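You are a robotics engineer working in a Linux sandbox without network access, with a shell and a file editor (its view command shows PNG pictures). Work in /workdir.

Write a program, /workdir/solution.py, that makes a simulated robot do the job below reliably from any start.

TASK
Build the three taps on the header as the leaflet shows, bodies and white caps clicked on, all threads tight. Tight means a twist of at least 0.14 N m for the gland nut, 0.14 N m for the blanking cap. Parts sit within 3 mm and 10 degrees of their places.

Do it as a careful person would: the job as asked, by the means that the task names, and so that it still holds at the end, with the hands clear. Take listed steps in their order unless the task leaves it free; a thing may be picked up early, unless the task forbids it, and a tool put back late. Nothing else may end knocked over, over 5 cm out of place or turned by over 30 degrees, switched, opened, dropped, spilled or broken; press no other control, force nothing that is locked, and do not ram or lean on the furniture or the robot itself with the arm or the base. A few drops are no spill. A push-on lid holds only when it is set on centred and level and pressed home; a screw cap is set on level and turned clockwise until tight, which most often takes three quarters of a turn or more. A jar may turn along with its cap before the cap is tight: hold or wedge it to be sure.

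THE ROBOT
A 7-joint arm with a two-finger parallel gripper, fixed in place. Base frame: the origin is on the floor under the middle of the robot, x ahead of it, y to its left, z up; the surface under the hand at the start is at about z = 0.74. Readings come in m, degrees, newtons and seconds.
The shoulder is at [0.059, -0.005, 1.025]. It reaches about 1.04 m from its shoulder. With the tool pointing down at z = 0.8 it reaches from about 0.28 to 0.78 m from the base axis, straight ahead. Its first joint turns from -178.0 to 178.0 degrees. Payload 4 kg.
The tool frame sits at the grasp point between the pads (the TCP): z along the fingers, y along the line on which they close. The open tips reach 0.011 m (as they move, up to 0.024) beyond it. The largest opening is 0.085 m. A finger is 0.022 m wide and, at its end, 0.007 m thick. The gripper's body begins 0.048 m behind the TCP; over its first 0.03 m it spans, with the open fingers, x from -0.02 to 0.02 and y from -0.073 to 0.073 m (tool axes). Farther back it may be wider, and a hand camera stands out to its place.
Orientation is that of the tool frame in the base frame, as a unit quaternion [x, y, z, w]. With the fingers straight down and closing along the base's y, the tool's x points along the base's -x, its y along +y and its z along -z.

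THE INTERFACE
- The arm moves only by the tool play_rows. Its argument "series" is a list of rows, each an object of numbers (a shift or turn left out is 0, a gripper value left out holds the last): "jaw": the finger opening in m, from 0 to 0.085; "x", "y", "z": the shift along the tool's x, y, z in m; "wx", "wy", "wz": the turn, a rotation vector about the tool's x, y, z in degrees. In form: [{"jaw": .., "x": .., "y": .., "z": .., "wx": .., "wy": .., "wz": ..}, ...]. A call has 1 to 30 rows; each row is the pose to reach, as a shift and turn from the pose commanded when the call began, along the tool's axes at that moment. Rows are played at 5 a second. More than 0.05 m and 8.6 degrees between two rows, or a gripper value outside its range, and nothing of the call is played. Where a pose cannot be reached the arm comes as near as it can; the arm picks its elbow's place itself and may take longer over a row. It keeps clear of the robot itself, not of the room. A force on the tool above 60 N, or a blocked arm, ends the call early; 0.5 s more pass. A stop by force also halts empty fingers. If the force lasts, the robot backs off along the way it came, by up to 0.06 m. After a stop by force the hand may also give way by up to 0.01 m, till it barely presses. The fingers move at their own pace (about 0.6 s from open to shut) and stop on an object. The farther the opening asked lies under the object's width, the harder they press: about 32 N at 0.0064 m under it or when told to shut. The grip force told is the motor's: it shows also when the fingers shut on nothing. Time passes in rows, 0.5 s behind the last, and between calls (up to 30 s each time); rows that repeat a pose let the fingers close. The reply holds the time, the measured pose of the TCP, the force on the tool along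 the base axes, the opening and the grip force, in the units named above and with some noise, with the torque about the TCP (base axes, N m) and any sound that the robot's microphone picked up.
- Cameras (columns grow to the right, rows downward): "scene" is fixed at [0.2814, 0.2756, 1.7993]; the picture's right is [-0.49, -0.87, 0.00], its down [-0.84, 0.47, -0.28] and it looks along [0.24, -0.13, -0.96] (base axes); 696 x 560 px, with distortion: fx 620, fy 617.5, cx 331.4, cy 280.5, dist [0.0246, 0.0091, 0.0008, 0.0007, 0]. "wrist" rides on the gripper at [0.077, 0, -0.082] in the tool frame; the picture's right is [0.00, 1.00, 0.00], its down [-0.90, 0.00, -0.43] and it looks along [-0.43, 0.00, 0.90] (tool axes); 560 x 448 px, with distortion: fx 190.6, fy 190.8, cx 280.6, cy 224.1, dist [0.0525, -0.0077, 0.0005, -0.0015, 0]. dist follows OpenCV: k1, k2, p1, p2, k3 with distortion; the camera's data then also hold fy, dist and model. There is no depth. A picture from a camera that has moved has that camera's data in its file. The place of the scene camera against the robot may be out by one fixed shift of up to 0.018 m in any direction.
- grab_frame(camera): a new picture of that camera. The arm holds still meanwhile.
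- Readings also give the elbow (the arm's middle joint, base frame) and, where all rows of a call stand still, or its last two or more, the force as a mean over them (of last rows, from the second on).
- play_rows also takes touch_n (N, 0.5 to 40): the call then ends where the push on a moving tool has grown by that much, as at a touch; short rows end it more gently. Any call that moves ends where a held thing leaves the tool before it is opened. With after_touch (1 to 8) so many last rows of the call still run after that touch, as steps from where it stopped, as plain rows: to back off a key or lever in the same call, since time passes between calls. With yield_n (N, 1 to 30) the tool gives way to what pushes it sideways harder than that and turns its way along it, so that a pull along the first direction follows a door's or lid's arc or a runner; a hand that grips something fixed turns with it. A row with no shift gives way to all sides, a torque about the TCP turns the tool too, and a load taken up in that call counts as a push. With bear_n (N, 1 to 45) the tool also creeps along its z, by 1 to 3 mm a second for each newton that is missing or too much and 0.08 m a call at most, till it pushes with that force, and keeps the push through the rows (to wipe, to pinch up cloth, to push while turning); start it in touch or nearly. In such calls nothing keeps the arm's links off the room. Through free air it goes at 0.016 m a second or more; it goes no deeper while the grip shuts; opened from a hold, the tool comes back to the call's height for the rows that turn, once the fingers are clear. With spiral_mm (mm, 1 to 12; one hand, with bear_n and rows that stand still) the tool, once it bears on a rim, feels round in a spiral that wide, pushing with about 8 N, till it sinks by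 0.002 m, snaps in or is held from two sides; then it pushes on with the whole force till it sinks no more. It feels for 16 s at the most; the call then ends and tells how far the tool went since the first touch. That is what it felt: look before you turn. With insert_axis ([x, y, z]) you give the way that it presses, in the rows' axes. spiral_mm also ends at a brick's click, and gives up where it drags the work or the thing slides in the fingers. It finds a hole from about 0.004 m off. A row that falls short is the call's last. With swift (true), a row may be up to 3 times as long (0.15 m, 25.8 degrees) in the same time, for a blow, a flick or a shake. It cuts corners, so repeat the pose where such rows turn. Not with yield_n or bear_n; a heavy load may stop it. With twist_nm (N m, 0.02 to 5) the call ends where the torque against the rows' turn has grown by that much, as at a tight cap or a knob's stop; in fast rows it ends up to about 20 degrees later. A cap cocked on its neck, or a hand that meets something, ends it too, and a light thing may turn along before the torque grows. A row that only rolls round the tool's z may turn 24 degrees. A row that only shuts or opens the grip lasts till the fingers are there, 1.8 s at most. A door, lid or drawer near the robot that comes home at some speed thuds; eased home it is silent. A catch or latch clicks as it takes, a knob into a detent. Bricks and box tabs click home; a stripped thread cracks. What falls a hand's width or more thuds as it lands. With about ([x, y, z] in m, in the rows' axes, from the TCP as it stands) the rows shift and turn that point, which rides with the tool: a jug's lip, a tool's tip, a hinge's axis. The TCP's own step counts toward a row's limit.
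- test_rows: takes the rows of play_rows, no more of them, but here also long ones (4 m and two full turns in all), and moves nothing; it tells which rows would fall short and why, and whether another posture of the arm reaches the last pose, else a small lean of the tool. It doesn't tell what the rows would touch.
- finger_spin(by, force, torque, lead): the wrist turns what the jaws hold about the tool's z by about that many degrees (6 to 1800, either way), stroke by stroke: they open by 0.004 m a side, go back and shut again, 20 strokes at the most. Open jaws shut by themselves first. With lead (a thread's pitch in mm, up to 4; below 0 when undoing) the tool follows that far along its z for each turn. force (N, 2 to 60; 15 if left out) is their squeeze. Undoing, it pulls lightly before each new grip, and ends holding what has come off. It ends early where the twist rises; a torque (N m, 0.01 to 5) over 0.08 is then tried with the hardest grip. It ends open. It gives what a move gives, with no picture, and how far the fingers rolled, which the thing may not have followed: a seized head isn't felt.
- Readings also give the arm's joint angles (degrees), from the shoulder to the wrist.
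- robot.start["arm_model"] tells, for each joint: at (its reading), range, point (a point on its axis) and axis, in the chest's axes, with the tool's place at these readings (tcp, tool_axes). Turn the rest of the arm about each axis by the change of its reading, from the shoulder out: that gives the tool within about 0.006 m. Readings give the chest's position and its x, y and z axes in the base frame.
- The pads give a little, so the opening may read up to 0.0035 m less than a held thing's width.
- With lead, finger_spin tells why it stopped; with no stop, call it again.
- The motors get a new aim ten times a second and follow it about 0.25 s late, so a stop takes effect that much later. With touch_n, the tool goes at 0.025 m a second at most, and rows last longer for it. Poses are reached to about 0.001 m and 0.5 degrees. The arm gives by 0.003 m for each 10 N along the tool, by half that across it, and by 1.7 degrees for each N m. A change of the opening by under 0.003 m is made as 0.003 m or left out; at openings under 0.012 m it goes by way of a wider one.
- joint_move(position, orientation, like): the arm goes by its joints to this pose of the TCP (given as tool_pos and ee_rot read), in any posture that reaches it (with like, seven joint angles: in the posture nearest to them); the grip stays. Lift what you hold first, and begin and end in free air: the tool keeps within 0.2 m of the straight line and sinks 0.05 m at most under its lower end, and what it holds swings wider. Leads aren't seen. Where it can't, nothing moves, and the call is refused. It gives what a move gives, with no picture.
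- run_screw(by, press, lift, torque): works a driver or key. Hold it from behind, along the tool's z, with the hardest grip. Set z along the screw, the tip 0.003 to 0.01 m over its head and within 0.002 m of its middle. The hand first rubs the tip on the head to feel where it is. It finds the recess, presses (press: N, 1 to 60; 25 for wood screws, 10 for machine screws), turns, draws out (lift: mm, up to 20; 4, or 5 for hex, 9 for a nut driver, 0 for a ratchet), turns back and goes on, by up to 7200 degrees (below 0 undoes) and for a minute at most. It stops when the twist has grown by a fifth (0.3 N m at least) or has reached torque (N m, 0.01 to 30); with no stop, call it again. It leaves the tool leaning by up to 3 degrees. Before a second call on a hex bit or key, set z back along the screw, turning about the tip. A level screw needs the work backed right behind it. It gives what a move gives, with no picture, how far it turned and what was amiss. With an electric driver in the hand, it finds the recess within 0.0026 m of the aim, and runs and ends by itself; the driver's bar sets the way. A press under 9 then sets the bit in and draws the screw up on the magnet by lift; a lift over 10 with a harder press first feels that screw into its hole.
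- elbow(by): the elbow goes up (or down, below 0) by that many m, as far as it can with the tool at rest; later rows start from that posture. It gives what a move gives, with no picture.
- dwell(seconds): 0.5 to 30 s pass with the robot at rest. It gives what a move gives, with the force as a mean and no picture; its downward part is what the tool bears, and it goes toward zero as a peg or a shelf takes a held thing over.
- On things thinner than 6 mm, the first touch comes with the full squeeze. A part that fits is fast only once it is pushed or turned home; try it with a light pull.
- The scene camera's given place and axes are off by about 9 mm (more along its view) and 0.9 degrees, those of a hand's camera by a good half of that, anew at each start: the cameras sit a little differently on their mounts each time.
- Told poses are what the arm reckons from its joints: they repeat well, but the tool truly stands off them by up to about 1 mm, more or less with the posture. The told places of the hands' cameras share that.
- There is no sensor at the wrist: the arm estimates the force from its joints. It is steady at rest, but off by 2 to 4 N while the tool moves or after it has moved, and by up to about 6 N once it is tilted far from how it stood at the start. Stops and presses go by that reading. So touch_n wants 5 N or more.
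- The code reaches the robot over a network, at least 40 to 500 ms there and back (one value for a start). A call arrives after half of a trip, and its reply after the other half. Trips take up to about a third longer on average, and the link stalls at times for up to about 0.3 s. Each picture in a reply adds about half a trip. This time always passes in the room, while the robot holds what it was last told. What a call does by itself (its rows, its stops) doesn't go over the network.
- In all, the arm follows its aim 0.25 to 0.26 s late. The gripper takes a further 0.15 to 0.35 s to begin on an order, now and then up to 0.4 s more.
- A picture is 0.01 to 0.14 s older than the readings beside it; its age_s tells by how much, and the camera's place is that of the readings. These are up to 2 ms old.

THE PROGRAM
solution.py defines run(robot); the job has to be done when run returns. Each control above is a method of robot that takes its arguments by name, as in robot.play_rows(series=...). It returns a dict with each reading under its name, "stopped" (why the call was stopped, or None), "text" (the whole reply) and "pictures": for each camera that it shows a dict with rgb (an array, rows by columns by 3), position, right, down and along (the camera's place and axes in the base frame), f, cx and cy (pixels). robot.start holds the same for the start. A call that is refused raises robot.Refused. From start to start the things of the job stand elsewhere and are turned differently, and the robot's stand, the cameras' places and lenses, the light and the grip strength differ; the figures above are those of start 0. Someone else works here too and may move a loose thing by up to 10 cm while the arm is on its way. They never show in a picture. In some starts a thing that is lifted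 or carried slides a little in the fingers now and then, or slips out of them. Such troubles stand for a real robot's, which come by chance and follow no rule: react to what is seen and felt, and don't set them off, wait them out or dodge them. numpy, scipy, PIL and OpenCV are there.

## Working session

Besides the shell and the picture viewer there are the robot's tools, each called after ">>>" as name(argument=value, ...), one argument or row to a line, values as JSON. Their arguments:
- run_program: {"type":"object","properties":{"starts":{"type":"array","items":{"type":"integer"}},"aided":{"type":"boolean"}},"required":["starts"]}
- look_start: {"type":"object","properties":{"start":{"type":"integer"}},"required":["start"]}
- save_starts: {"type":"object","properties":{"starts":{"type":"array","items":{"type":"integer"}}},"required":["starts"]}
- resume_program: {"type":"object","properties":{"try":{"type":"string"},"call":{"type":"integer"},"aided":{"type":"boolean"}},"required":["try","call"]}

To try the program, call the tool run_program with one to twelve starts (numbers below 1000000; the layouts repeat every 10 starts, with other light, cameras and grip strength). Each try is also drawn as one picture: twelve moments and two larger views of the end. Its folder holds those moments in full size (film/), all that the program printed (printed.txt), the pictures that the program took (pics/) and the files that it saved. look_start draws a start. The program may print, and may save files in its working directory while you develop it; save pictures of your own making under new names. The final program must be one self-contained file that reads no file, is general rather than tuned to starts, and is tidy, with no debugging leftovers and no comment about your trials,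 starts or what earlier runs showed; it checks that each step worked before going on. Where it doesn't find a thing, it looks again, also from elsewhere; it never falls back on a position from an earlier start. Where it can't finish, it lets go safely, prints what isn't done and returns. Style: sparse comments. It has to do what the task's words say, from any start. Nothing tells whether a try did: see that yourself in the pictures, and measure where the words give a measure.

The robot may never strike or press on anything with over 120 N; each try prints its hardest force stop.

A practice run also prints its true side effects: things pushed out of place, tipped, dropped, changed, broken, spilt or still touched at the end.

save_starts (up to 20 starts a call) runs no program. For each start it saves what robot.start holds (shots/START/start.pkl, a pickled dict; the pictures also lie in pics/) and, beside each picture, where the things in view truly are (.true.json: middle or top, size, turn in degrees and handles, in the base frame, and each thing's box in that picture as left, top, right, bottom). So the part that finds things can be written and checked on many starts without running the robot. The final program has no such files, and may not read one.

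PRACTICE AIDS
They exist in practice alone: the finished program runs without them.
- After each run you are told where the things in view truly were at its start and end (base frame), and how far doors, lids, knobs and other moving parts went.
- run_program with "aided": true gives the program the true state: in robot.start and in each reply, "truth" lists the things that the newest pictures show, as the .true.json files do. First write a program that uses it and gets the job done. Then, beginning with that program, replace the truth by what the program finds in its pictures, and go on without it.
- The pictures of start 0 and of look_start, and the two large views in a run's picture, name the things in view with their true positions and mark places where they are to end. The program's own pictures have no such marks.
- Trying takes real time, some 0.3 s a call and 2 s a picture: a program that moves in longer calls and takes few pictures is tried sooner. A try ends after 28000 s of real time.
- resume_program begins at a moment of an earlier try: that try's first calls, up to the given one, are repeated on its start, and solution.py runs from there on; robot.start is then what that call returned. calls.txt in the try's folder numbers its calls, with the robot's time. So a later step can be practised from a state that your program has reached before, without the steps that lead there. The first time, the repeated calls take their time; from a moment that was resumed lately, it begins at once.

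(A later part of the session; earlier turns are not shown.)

>>> run_program(
  starts=[30,31,32,33,35,36],
  aided=true,
)

```text
start 30: the program ran to its end; ended at 21 s after 14 calls; force stops 0; side effects: none; picture: runs/014_start30/film.png
truly, at the start (base frame, m): tap header middle [0.529, 0.141, 0.775], turned -11.0 degrees; outlet seal middle [0.525, 0.482, 0.748], turned -90.0 degrees; tap spindle middle [0.52, -0.08, 0.772], turned -90.0 degrees; red wing handle middle [0.787, -0.116, 0.751], turned 153.0 degrees; outlet seal middle [0.525, 0.402, 0.748], turned -90.0 degrees; tap spindle middle [0.52, -0.16, 0.772], turned -90.0 degrees; blue wing handle middle [0.646, -0.201, 0.751], turned 22.0 degrees; outlet seal middle [0.525, 0.322, 0.748], turned -90.0 degrees; tap spindle middle [0.52, -0.24, 0.772], turned -90.0 degrees; orange wing handle middle [0.706, -0.082, 0.751], turned 165.0 degrees; tap body middle [0.746, 0.341, 0.769], turned 66.0 degrees; gland nut middle [0.796, 0.008, 0.748], turned -120.0 degrees; handle cap middle [0.65, -0.135, 0.751], turned -168.0 degrees; tap body middle [0.592, 0.551, 0.769], turned 89.0 degrees; gland nut middle [0.794, -0.186, 0.752], turned 148.0 degrees; handle cap middle [0.718, -0.036, 0.747], turned 170.0 degrees
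truly, at the end (base frame, m): tap header middle [0.529, 0.141, 0.775], turned -11.0 degrees; outlet seal middle [0.525, 0.482, 0.748], turned -90.0 degrees; tap spindle middle [0.52, -0.08, 0.772], turned -90.0 degrees; red wing handle middle [0.787, -0.116, 0.751], turned 153.0 degrees; outlet seal middle [0.525, 0.402, 0.748], turned -90.0 degrees; tap spindle middle [0.52, -0.16, 0.772], turned -90.0 degrees; blue wing handle middle [0.646, -0.201, 0.751], turned 22.0 degrees; outlet seal middle [0.525, 0.322, 0.748], turned -90.0 degrees; tap spindle middle [0.52, -0.24, 0.772], turned -90.0 degrees; orange wing handle middle [0.706, -0.082, 0.751], turned 165.0 degrees; tap body middle [0.746, 0.341, 0.769], turned 66.0 degrees; gland nut middle [0.796, 0.008, 0.748], turned -120.0 degrees; handle cap middle [0.65, -0.135, 0.751], turned -168.0 degrees; tap body middle [0.592, 0.551, 0.769], turned 89.0 degrees; gland nut middle [0.794, -0.186, 0.752], turned 148.0 degrees; handle cap middle [0.718, -0.036, 0.747], turned 170.0 degrees

start 31: the program ran to its end; ended at 214 s after 133 calls; force stops 0; side effects: none; picture: runs/014_start31/film.png
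truly, at the start (base frame, m): tap header middle [0.575, 0.17, 0.775], turned -90.0 degrees; outlet seal middle [0.525, 0.532, 0.748], turned -90.0 degrees; tap spindle middle [0.52, -0.03, 0.772], turned -90.0 degrees; red wing handle middle [0.701, 0.056, 0.747], turned 64.0 degrees; outlet seal middle [0.525, 0.452, 0.748], turned -90.0 degrees; tap spindle middle [0.52, -0.11, 0.772], turned -90.0 degrees; blue wing handle middle [0.757, -0.122, 0.751], turned 173.0 degrees; outlet seal middle [0.525, 0.372, 0.748], turned -90.0 degrees; tap spindle middle [0.52, -0.19, 0.772], turned -90.0 degrees; orange wing handle middle [0.639, -0.106, 0.751], turned 142.0 degrees; tap body middle [0.557, 0.603, 0.769], turned -129.0 degrees; gland nut middle [0.617, -0.2, 0.752], turned 177.0 degrees; handle cap middle [0.769, 0.015, 0.747], turned 23.0 degrees; tap body middle [0.722, 0.564, 0.769], turned -7.0 degrees; gland nut middle [0.694, -0.181, 0.752], turned -142.0 degrees; handle cap middle [0.77, -0.074, 0.751], turned 62.0 degrees
truly, at the end (base frame, m): tap header middle [0.575, 0.17, 0.775], turned -90.0 degrees; outlet seal middle [0.589, 0.202, 0.79], turned -138.0 degrees; tap spindle middle [0.52, -0.03, 0.772], turned -90.0 degrees; red wing handle middle [0.701, 0.056, 0.747], turned 64.0 degrees; outlet seal middle [0.59, 0.278, 0.79], turned -129.0 degrees; tap spindle middle [0.52, -0.11, 0.772], turned -90.0 degrees; blue wing handle middle [0.757, -0.122, 0.751], turned 173.0 degrees; outlet seal middle [0.589, 0.126, 0.79], turned -90.0 degrees; tap spindle middle [0.52, -0.19, 0.772], turned -90.0 degrees; orange wing handle middle [0.639, -0.106, 0.751], turned 142.0 degrees; tap body middle [0.557, 0.603, 0.769], turned -129.0 degrees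; gland nut middle [0.617, -0.2, 0.752], turned 177.0 degrees; handle cap middle [0.769, 0.015, 0.747], turned 23.0 degrees; tap body middle [0.585, 0.258, 0.819], turned -16.0 degrees; gland nut middle [0.694, -0.181, 0.752], turned -142.0 degrees; handle cap middle [0.77, -0.074, 0.751], turned 62.0 degrees

start 32: the program ran to its end; ended at 224 s after 131 calls; force stops 0; side effects: none; picture: runs/014_start32/film.png
truly, at the start (base frame, m): tap header middle [0.575, -0.03, 0.775], turned -90.0 degrees; outlet seal middle [0.517, 0.331, 0.748], turned -89.0 degrees; tap spindle middle [0.52, -0.23, 0.772], turned -90.0 degrees; red wing handle middle [0.776, -0.135, 0.747], turned -153.0 degrees; outlet seal middle [0.519, 0.251, 0.748], turned -89.0 degrees; tap spindle middle [0.52, -0.31, 0.772], turned -90.0 degrees; blue wing handle middle [0.721, -0.271, 0.751], turned 19.0 degrees; outlet seal middle [0.521, 0.171, 0.748], turned -89.0 degrees; tap spindle middle [0.52, -0.39, 0.772], turned -90.0 degrees; orange wing handle middle [0.791, -0.223, 0.751], turned 12.0 degrees; tap body middle [0.684, 0.37, 0.769], turned 42.0 degrees; gland nut middle [0.699, -0.383, 0.752], turned 76.0 degrees; handle cap middle [0.785, -0.291, 0.751], turned -139.0 degrees; tap body middle [0.604, 0.261, 0.769], turned 21.0 degrees; gland nut middle [0.65, -0.317, 0.752], turned -173.0 degrees; handle cap middle [0.695, -0.141, 0.747], turned 158.0 degrees
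truly, at the end (base frame, m): tap header middle [0.575, -0.03, 0.775], turned -90.0 degrees; outlet seal middle [0.59, 0.002, 0.79], turned -141.0 degrees; tap spindle middle [0.52, -0.23, 0.772], turned -90.0 degrees; red wing handle middle [0.776, -0.135, 0.747], turned -153.0 degrees; outlet seal middle [0.59, 0.078, 0.79], turned -141.0 degrees; tap spindle middle [0.52, -0.31, 0.772], turned -90.0 degrees; blue wing handle middle [0.721, -0.271, 0.751], turned 19.0 degrees; outlet seal middle [0.59, -0.074, 0.79], turned -106.0 degrees; tap spindle middle [0.52, -0.39, 0.772], turned -90.0 degrees; orange wing handle middle [0.791, -0.223, 0.751], turned 12.0 degrees; tap body middle [0.684, 0.37, 0.769], turned 42.0 degrees; gland nut middle [0.699, -0.383, 0.752], turned 76.0 degrees; handle cap middle [0.785, -0.291, 0.751], turned -139.0 degrees; tap body middle [0.587, 0.057, 0.819], turned -10.0 degrees; gland nut middle [0.65, -0.317, 0.752], turned -173.0 degrees; handle cap middle [0.695, -0.141, 0.747], turned 158.0 degrees

start 33: the program ran to its end; ended at 347 s after 186 calls; force stops 0; side effects: none; picture: runs/014_start33/film.png
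truly, at the start (base frame, m): tap header middle [0.636, -0.09, 0.775], turned -20.0 degrees; outlet seal middle [0.524, 0.238, 0.748], turned -91.0 degrees; tap spindle middle [0.52, -0.33, 0.772], turned -90.0 degrees; red wing handle middle [0.69, -0.237, 0.747], turned 98.0 degrees; outlet seal middle [0.522, 0.158, 0.748], turned -91.0 degrees; tap spindle middle [0.52, -0.41, 0.772], turned -90.0 degrees; blue wing handle middle [0.74, -0.442, 0.751], turned 27.0 degrees; outlet seal middle [0.52, 0.078, 0.748], turned -91.0 degrees; tap spindle middle [0.52, -0.49, 0.772], turned -90.0 degrees; orange wing handle middle [0.636, -0.48, 0.751], turned 123.0 degrees; tap body middle [0.713, 0.268, 0.769], turned -148.0 degrees; gland nut middle [0.747, -0.317, 0.752], turned -95.0 degrees; handle cap middle [0.75, -0.253, 0.747], turned -102.0 degrees; tap body middle [0.625, 0.16, 0.769], turned -11.0 degrees; gland nut middle [0.58, -0.41, 0.752], turned -90.0 degrees; handle cap middle [0.58, -0.348, 0.751], turned -110.0 degrees
truly, at the end (base frame, m): tap header middle [0.636, -0.09, 0.775], turned -20.0 degrees; outlet seal middle [0.61, -0.065, 0.79], turned -128.0 degrees; tap spindle middle [0.52, -0.33, 0.772], turned -90.0 degrees; red wing handle middle [0.69, -0.237, 0.747], turned 98.0 degrees; outlet seal middle [0.682, -0.091, 0.79], turned -147.0 degrees; tap spindle middle [0.52, -0.41, 0.772], turned -90.0 degrees; blue wing handle middle [0.74, -0.442, 0.751], turned 27.0 degrees; outlet seal middle [0.539, -0.039, 0.79], turned -19.0 degrees; tap spindle middle [0.52, -0.49, 0.772], turned -90.0 degrees; orange wing handle middle [0.636, -0.48, 0.751], turned 123.0 degrees; tap body middle [0.713, 0.268, 0.769], turned -148.0 degrees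; gland nut middle [0.747, -0.317, 0.752], turned -95.0 degrees; handle cap middle [0.75, -0.253, 0.747], turned -102.0 degrees; tap body middle [0.559, -0.048, 0.819], turned 67.0 degrees; gland nut middle [0.58, -0.41, 0.752], turned -90.0 degrees; handle cap middle [0.58, -0.348, 0.751], turned -110.0 degrees

start 35: the program ran to its end; ended at 246 s after 132 calls; force stops 0; side effects: none; picture: runs/014_start35/film.png
truly, at the start (base frame, m): tap header middle [0.573, -0.132, 0.775], turned -90.0 degrees; outlet seal middle [0.521, 0.251, 0.748], turned -91.0 degrees; tap spindle middle [0.52, -0.33, 0.772], turned -90.0 degrees; red wing handle middle [0.764, -0.484, 0.751], turned 162.0 degrees; outlet seal middle [0.52, 0.171, 0.748], turned -91.0 degrees; tap spindle middle [0.52, -0.41, 0.772], turned -90.0 degrees; blue wing handle middle [0.703, -0.252, 0.747], turned 153.0 degrees; outlet seal middle [0.519, 0.091, 0.748], turned -91.0 degrees; tap spindle middle [0.52, -0.49, 0.772], turned -90.0 degrees; orange wing handle middle [0.638, -0.404, 0.751], turned 82.0 degrees; tap body middle [0.722, 0.129, 0.769], turned 16.0 degrees; gland nut middle [0.767, -0.39, 0.752], turned -173.0 degrees; handle cap middle [0.704, -0.184, 0.747], turned -103.0 degrees; tap body middle [0.596, 0.157, 0.769], turned -127.0 degrees; gland nut middle [0.67, -0.334, 0.752], turned -1.0 degrees; handle cap middle [0.74, -0.435, 0.751], turned -123.0 degrees
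truly, at the end (base frame, m): tap header middle [0.573, -0.132, 0.775], turned -90.0 degrees; outlet seal middle [0.588, -0.101, 0.79], turned -114.0 degrees; tap spindle middle [0.52, -0.33, 0.772], turned -90.0 degrees; red wing handle middle [0.764, -0.484, 0.751], turned 162.0 degrees; outlet seal middle [0.588, -0.176, 0.79], turned -112.0 degrees; tap spindle middle [0.52, -0.41, 0.772], turned -90.0 degrees; blue wing handle middle [0.703, -0.252, 0.747], turned 153.0 degrees; outlet seal middle [0.588, -0.024, 0.79], turned -90.0 degrees; tap spindle middle [0.52, -0.49, 0.772], turned -90.0 degrees; orange wing handle middle [0.638, -0.404, 0.751], turned 82.0 degrees; tap body middle [0.589, -0.045, 0.819], turned 1.0 degrees; gland nut middle [0.767, -0.39, 0.752], turned -173.0 degrees; handle cap middle [0.704, -0.184, 0.747], turned -103.0 degrees; tap body middle [0.596, 0.157, 0.769], turned -127.0 degrees; gland nut middle [0.67, -0.334, 0.752], turned -1.0 degrees; handle cap middle [0.74, -0.435, 0.751], turned -123.0 degrees

start 36: the program ran to its end; ended at 956 s after 452 calls; force stops 0; side effects: none; picture: runs/014_start36/film.png
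truly, at the start (base frame, m): tap header middle [0.659, 0.003, 0.775], turned -5.0 degrees; outlet seal middle [0.495, 0.335, 0.748], turned -87.0 degrees; tap spindle middle [0.52, -0.23, 0.772], turned -90.0 degrees; red wing handle middle [0.751, -0.115, 0.747], turned 115.0 degrees; outlet seal middle [0.5, 0.256, 0.748], turned -87.0 degrees; tap spindle middle [0.52, -0.31, 0.772], turned -90.0 degrees; blue wing handle middle [0.734, -0.339, 0.751], turned 121.0 degrees; outlet seal middle [0.505, 0.176, 0.748], turned -87.0 degrees; tap spindle middle [0.52, -0.39, 0.772], turned -90.0 degrees; orange wing handle middle [0.64, -0.23, 0.751], turned -90.0 degrees; tap body middle [0.632, 0.365, 0.769], turned 75.0 degrees; gland nut middle [0.58, -0.23, 0.752], turned -90.0 degrees; handle cap middle [0.7, -0.143, 0.747], turned -148.0 degrees; tap body middle [0.605, 0.225, 0.77], turned 164.0 degrees; gland nut middle [0.636, -0.391, 0.752], turned -122.0 degrees; handle cap middle [0.586, -0.32, 0.751], turned 131.0 degrees
truly, at the end (base frame, m): tap header middle [0.659, 0.003, 0.775], turned -5.0 degrees; outlet seal middle [0.704, 0.014, 0.79], turned -133.0 degrees; tap spindle middle [0.628, 0.021, 0.843], turned -94.0 degrees; red wing handle middle [0.552, 0.028, 0.856], turned 175.0 degrees; outlet seal middle [0.552, 0.027, 0.79], turned -58.0 degrees; blue wing handle middle [0.628, 0.021, 0.856], turned 175.0 degrees; outlet seal middle [0.629, 0.021, 0.79], turned 177.0 degrees; tap spindle middle [0.704, 0.015, 0.843], turned -4.0 degrees; orange wing handle middle [0.704, 0.014, 0.856], turned -4.0 degrees; tap body middle [0.703, -0.007, 0.819], turned -1.0 degrees; gland nut middle [0.628, 0.021, 0.841], turned -19.0 degrees;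 handle cap middle [0.7, -0.143, 0.747], turned -148.0 degrees; tap body middle [0.627, 0.0, 0.819], turned -3.0 degrees; gland nut middle [0.704, 0.014, 0.841], turned -82.0 degrees; handle cap middle [0.586, -0.32, 0.751], turned 131.0 degrees; tap body middle [0.552, 0.006, 0.819], turned -1.0 degrees
```

```bash
cd /workdir; cat > dev/sm <<'EOF'
#!/bin/sh
for d in /workdir/runs/$1_*; do echo "#### $d"; grep -v '^$' $d/printed.txt | awk '/calibrated/{print;next} /^  step/{last=$0;next} /^[^ ]|STOP|^  File|Error|set down|heard: [^s]/{if(last!=""){print last; last=""} print} END{print "LAST", last}' | cut -c1-${2:-200}; done
EOF
chmod +x dev/sm; dev/sm 014
```

```text
#### /workdir/runs/014_start30
Stopped: the arm fell short of its aim
Traceback (most recent call last):
  File "solution.py", line 1196, in run
  File "solution.py", line 1135, in run
  File "solution.py", line 594, in lift
  File "solution.py", line 579, in move
  File "solution.py", line 532, in play
<run_path>.Trouble: the arm fell short of its aim
LAST 
#### /workdir/runs/014_start31
  calibrated header [589.9 202.5 810.3   0.   -0.  -90. ] mount [-3.04, -5.23, 2.49, 0.17, 0.3, 0.19] sup 0.71 spread [0.09, 0.13, 0.18]
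  step =========== body on the HOT outlet t=146 #91
Stopped: it does not click
LAST 
#### /workdir/runs/014_start32
  calibrated header [590.1   1.2 809.5   0.   -0.  -90.1] mount [3.38, -2.55, 6.3, -0.56, 0.18, 0.14] sup 0.68 spread [0.21, 0.15, 0.3]
  step =========== body on the HOT outlet t=156 #91
Stopped: it does not click
LAST 
#### /workdir/runs/014_start33
  calibrated header [610.8 -65.7 808.9  -0.    0.  -19.8] mount [-5.63, -4.95, -10.24, 0.22, 0.23, 0.43] sup 0.69 spread [0.25, 0.2, 0.31]
  step =========== seal on the RINSE outlet t=149 #79
    # 89 STOP stopped in row 7: the held thing left the tool; the commanded pose is now the measured one
seal on the RINSE outlet: stopped in row 7: the held thing left the tool; the commanded pose is now the measured one
  step =========== body on the HOT outlet t=239 #125
body on the HOT outlet: the arm fell short of its aim
  set down t=274 #144 p=[ 443.1 -169.8  808.2] psi=-27 F=[ 0.1  0.3 -1.8] Mz=-0.22 op=26.8 gf=33.6  room=80.00
Stopped: it does not click
LAST 
#### /workdir/runs/014_start35
  calibrated header [ 588.1 -100.9  810.1    0.    -0.   -90.1] mount [-1.64, -3.01, 1.85, -0.29, 0.17, 0.23] sup 0.70 spread [0.12, 0.13, 0.15]
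  step =========== body on the HOT outlet t=171 #92
Stopped: it does not click
LAST 
#### /workdir/runs/014_start36
  calibrated header [627.7  21.4 809.6   0.   -0.   -4.7] mount [-0.99, -7.75, 2.96, 0.09, 0.61, -0.19] sup 0.66 spread [0.23, 0.22, 0.22]
  step =========== white cap on the HOT outlet t=919 #432
Stopped: it is not on its outlet
LAST 
```

```bash
cd /workdir && cat build && wc -l src/*.py && cat src/a_vision.py
```

```text
cat: build: No such file or directory
```

```bash
cd /workdir && cat src/b_arm.py src/z_dev.py
```

```text
from a_vision import *  # DEV


# ---------------------------------------------------------------- moving

class Arm:
    REACH = 728  # shoulder to wrist
    WRIST = 310  # wrist to TCP
    ROLL = 140  # usable turn of the last joint, either way

    def __init__(self, robot):
        self.robot = robot
        self.heard = ''
        self.read(robot.dwell(seconds=0.5))
        self.aim, self.unsure = self.pose, False
        self.shoulder = 1000 * np.add(self.reply['chest position'], (0.06, 0, 0))
        self.mount = frame((77, 0, -82), pitch=-25.475) @ frame(yaw=90)

    def read(self, reply):
        self.reply = reply
        self.pose = frame(1000 * np.array(reply['tool_pos']))
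        self.pose[:3, :3] = Rotation.from_quat(reply['ee_rot']).as_matrix()
        self.opening = 1000 * reply['opening']
        self.heard += ' '.join(line for line in reply['text'].splitlines() if line.startswith('heard'))

    def play(self, poses, jaws=(), **limits):
        """Goes through the poses, setting the jaws at (index, opening); True if a limit ended the move."""
        for first in range(0, len(poses), 30):
            rows, turn = [], np.zeros(3)
            for index, pose in enumerate(poses[first:first + 30], first):
                step = inv(self.aim) @ pose
                short = Rotation.from_matrix(step[:3, :3]).as_rotvec(degrees=True)
                turn = short if norm(short - turn) < 180 else short - 360 * unit(short)
                values = np.r_[step[:3, 3] / 1000, turn, [opening / 1000 for at, opening in jaws if at == index]]
                rows.append(dict(zip(('x', 'y', 'z', 'wx', 'wy', 'wz', 'jaw'), values.round(6).tolist())))
            self.read(self.robot.play_rows(series=rows, **limits))
            self.aim = pose
            why = self.reply['stopped']
            if not why and (norm((self.pose - pose)[:3, 3]) > 20 or norm((self.pose - pose)[:3, :3]) > 0.15):
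                why = 'the arm fell short of its aim'
            if why:
                self.aim, self.unsure = self.pose, True
                if limits and 'asked' in why:
                    return True
                raise Trouble(why)
        return False

    def azimuth(self, at):
        return bearing(at[:2] - self.shoulder[:2])

    def roll(self, pose):
        return wrap(bearing(pose[:, 0]) - self.azimuth(pose[:, 3]))

    def stretch(self, pose):
        return norm(pose[:3, 3] - self.WRIST * pose[:3, 2] - self.shoulder)

    def within_reach(self, pose):
        """The pose, leant outwards as far as it must be."""
        lean = Rotation.from_rotvec(0.5 * unit(np.cross(pose[:3, 2], pose[:3, 3] - self.shoulder)), degrees=True)
        pose = pose.copy()
        for _ in range(120):
            if self.stretch(pose) <= self.REACH:
                return pose
            pose[:3, :3] = lean.as_matrix() @ pose[:3, :3]
        raise Trouble('out of reach')

    def path(self, corners, pace):
        """Steps along straight legs, turning the way that keeps the last joint off its ends."""
        states = []
        for pose in [self.aim, *corners]:
            angles = Rotation.from_matrix(pose[:3, :3] * (1, -1, -1)).as_euler('ZYX', degrees=True)
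            roll = self.roll(pose)
            if not states:
                roll += 360 * round((self.reply['joint angles'][6] - roll) / 360)
            states.append(np.r_[pose[:3, 3], roll + self.azimuth(pose[:, 3]), -angles[1], angles[2]])
        poses = []
        for a, b in zip(states, states[1:]):
            n = int(max(norm((b - a)[:3]) / pace, norm((b - a)[3:]) / 7.5)) + 1
            while True:
                leg = [self.within_reach(hand(s[:3], *s[3:])) for s in np.linspace(a, b, n + 1)]
                turns = Rotation.from_matrix(np.array(leg)[:, :3, :3])
                if np.degrees((turns[:-1].inv() * turns[1:]).magnitude().max()) < 8:
                    break
                n += 1
            poses += leg[1:]
        return poses

    def move(self, *corners, pace=40, jaw=None):
        """Moves through free air and comes to rest, where the readings correct the reckoned aim."""
        for _ in range(3):
            poses = self.path(corners, pace)
            self.play(poses + poses[-1:] * 2, [] if jaw is None else [(0, jaw)])
            miss = inv(self.aim) @ self.pose
            miss = np.r_[miss[:3, 3], Rotation.from_matrix(miss[:3, :3]).as_rotvec(degrees=True)]
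            there = norm(miss) < 2
            self.aim = self.aim @ nudge(miss * (1 if self.unsure or not there else 0.35))
            self.unsure, corners = False, corners[-1:]
            if there:
                return
        raise Trouble('the arm fell short of its aim')

    def feel(self, pose, force=6, pace=4):
        """Moves until the tool meets something; True if it did."""
        return self.play(self.path([pose], pace), touch_n=force)

    def lift(self, by, pace=8):
        self.move(raised(self.aim, by), pace=pace)

    def jaw(self, opening):
        self.play([self.aim] * 2, [(0, opening)])

    def look(self):
        picture = self.robot.grab_frame(camera='wrist')['pictures']['wrist']
        return View(picture, self.pose, self.opening, self.mount)

    def effort(self, pose):
        """How awkward a pose is; infinite if the arm cannot take it."""
        stretch, roll = self.stretch(pose), abs(self.roll(pose))
        if stretch > self.REACH or roll > self.ROLL:
            return np.inf
        return max(0, stretch - 700) / 30 + max(0, roll - 110) / 30


def crowding(tool, opening, obstacles, room=5):
    """Grows as obstacle points come nearer than `room` to the fingers, the hand or its camera."""
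    y, z = opening / 2, tip(opening)
    boxes = np.array([[(-11, 0, z - 38), (11, y + 7.5, z)], [(-8, 0, z - 40), (8, y + 14, z - 8)],
                      [(-20, 0, z - 65), (20, y + 32, z - 39)], [(-20, 0, -80), (20, 70, -45)],
                      [(-45, 0, -200), (45, 70, -70)], [(0, 0, -110), (97, 25, -62)]])
    points = moved(inv(tool), obstacles)
    points[:, 1] = abs(points[:, 1])
    gap = np.maximum(boxes[:, :1] - points, points - boxes[:, 1:]).max(2).min(0)
    return np.sqrt((np.clip(1 - gap / room, 0, 1.1) ** 4).sum())


def cheapest(options, extra):
    """From (cost, option) pairs, the pair whose cost is least once extra(option) is added."""
    best = np.inf, None
    for cost, option in sorted(options, key=lambda pair: pair[0]):
        if cost >= best[0]:
            break
        best = min(best, (cost + extra(option), option), key=lambda pair: pair[0])
    return best


# ======== DEV ========
import pickle, traceback, time
np.set_printoptions(precision=1, suppress=True, linewidth=200)
LOG = []; NOTES = []; LAST = {}
def six(T): return np.r_[T[:3, 3], Rotation.from_matrix(T[:3, :3]).as_rotvec(degrees=True)]
def brief(arm):
    o = arm.reply
    return f"t={o['clock']:.0f} #{len(LOG)} p={arm.pose[:3,3]} psi={bearing(arm.pose[:,0]):.0f} F={np.array(o.get('mean force', o['contact_force']))} Mz={o['moment'][2]} op={arm.opening:.1f} gf={o['grasp_force']}"
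def true_near(at, name=''):
    T = [t for t in LAST.get('truth') or [] if name.split()[-1:] == t['name'].split()[-1:] or not name]
    T = [t for t in T if norm(np.array(t['centre'][:2]) * 1000 - at[:2]) < 40]
    return ' '.join(f"TRUE{np.array(t['centre'])*1000} y{t['yaw']} t{t['tilt']}" for t in T)
def note(what, **k):
    g = k.get; job = g('job'); s = ''
    if what == 'calibrated':
        M0 = frame((77, 0, -82), pitch=-25.475) @ frame(yaw=90)
        d = np.array([six(inv(job.header) @ fit([v], HEADER, job.header, (3, 3, 3, .01, .01, 1), (2, 1.5))) for v in g('views')[:10]])
        s = f"header {six(job.header)} mount {six(inv(M0) @ job.arm.mount).round(2).tolist()} sup {mean_support(g('views')[:10], HEADER, job.header):.2f} spread {d.std(0)[:3].round(2).tolist()}"
        NOTES.append((what, len(LOG), dict(mount=job.arm.mount.copy(), header=job.header)))
    elif what == 'stock': s = ' '.join(f"{p.kind.name[:3]}{p.score:.2f}({p.pose[0,3]:.0f},{p.pose[1,3]:.0f})" for p in job.loose)
    elif what == 'step': s = f"=========== {g('step')} t={g('arm').reply['clock']:.0f} #{len(LOG)}"
    elif what == 'sight': s = f"#{len(LOG)} " + ' '.join(f"{a:.2f}{p[:3,3]}" for a, p in g('found'))
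    elif what == 'plan':
        T = g('part').pose @ inv(g('grip').pose)
        s = f"cost {g('cost'):.1f} psi {bearing(T[:,0]):.0f} lean {np.degrees(np.arcsin(T[2,0])):.0f} w {g('grip').width} crowd {crowding(T, g('grip').wide, g('obstacles')):.1f}"
        NOTES.append((what, len(LOG), dict(kind=g('part').kind.name, pose=g('part').pose, tool=T, obstacles=np.float32(g('obstacles')), wide=g('grip').wide)))
    elif what == 'pick':
        p = g('part'); s = f"#{len(LOG)} {g('score'):.2f} {six(p.pose)} {true_near(p.pose[:3,3], p.kind.name)}"
        NOTES.append((what, len(LOG), dict(kind=p.kind.name, pose=p.pose, n=len(g('views')))))
    elif what == 'hover':
        h, gp = g('before'); v = g('view'); held = v.tool @ job.grip.pose; A = frame((v.tool @ gp)[:3, 3], bearing(v.tool[:, 0]))
        s = f"#{len(LOG)} psi {bearing(v.tool[:,0]):.0f} dH {six(inv(h) @ g('header'))[[0,1,5]]} {mean_support([v], job.built, g('header')):.2f} dG {six(inv(A) @ held @ inv(v.tool @ gp) @ A)} {mean_support([v], g('kind').solid, held):.2f} mid {moved(held,(0,0,g('kind').height/2))} {true_near(held[:3,3], g('kind').name)}"
        NOTES.append((what, len(LOG), dict(kind=g('kind').name, pose=held, before=v.tool @ gp, header=job.header, done=len(job.done))))
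    elif what == 'inspect':
        st = g('step'); s = f"#{len(LOG)} {g('score'):.2f} gap {g('gap'):.1f} turn {g('turn'):.1f} {true_near(g('pose')[:3,3], st.kind.name)}"
        NOTES.append((what, len(LOG), dict(kind=st.kind.name, pose=g('pose'), header=job.header, done=len(job.done))))
    elif what == 'header':
        s = f"#{len(LOG)} {six(g('header'))} d {six(inv(job.header) @ g('header'))[[0,1,5]]} {mean_support(g('views'), job.built, g('header')):.2f}"
        NOTES.append((what, len(LOG), dict(header=g('header'), done=len(job.done))))
    elif what == 'trouble': s = brief(job.arm) + ' ' + job.arm.heard
    else:
        s = ' '.join(brief(v) + ' ' + v.heard[-12:] * (what == 'click') if n == 'arm' else f"off {(g('arm').pose - v)[:2,3]}" if n == 'tool' else f'{n}={v:.2f}' if isinstance(v, float) else f'{n}={v}' for n, v in k.items())
    print(' ', what, s)
class Proxy:
    def __init__(s, r): s.r = r; s.start = r.start; s.Refused = r.Refused
    def __getattr__(s, n):
        def f(**k):
            o = getattr(s.r, n)(**k)
            if n == 'grab_frame': LAST['truth'] = o.get('truth')
            e = dict(o); e['pictures'] = {c: {**p, 'rgb': cv2.imencode('.png', p['rgb'], [cv2.IMWRITE_PNG_COMPRESSION, 1])[1]} for c, p in (o.get('pictures') or {}).items()}
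            LOG.append((n, k, e))
            h = [l for l in o['text'].splitlines() if l.startswith('heard')]
            if o.get('stopped') and 'asked' not in o['stopped']: print('    #', len(LOG), 'STOP', o['stopped'])
            if h: print('    #', len(LOG), h)
            return {a: b for a, b in o.items() if a != 'truth'}
        return f
_run = run
def run(robot):
    try: _run(Proxy(robot))
    except Exception: print(traceback.format_exc())
    finally:
        pickle.dump((LOG, NOTES), open('log.pkl', 'wb')); print('\n' * 2500)
```

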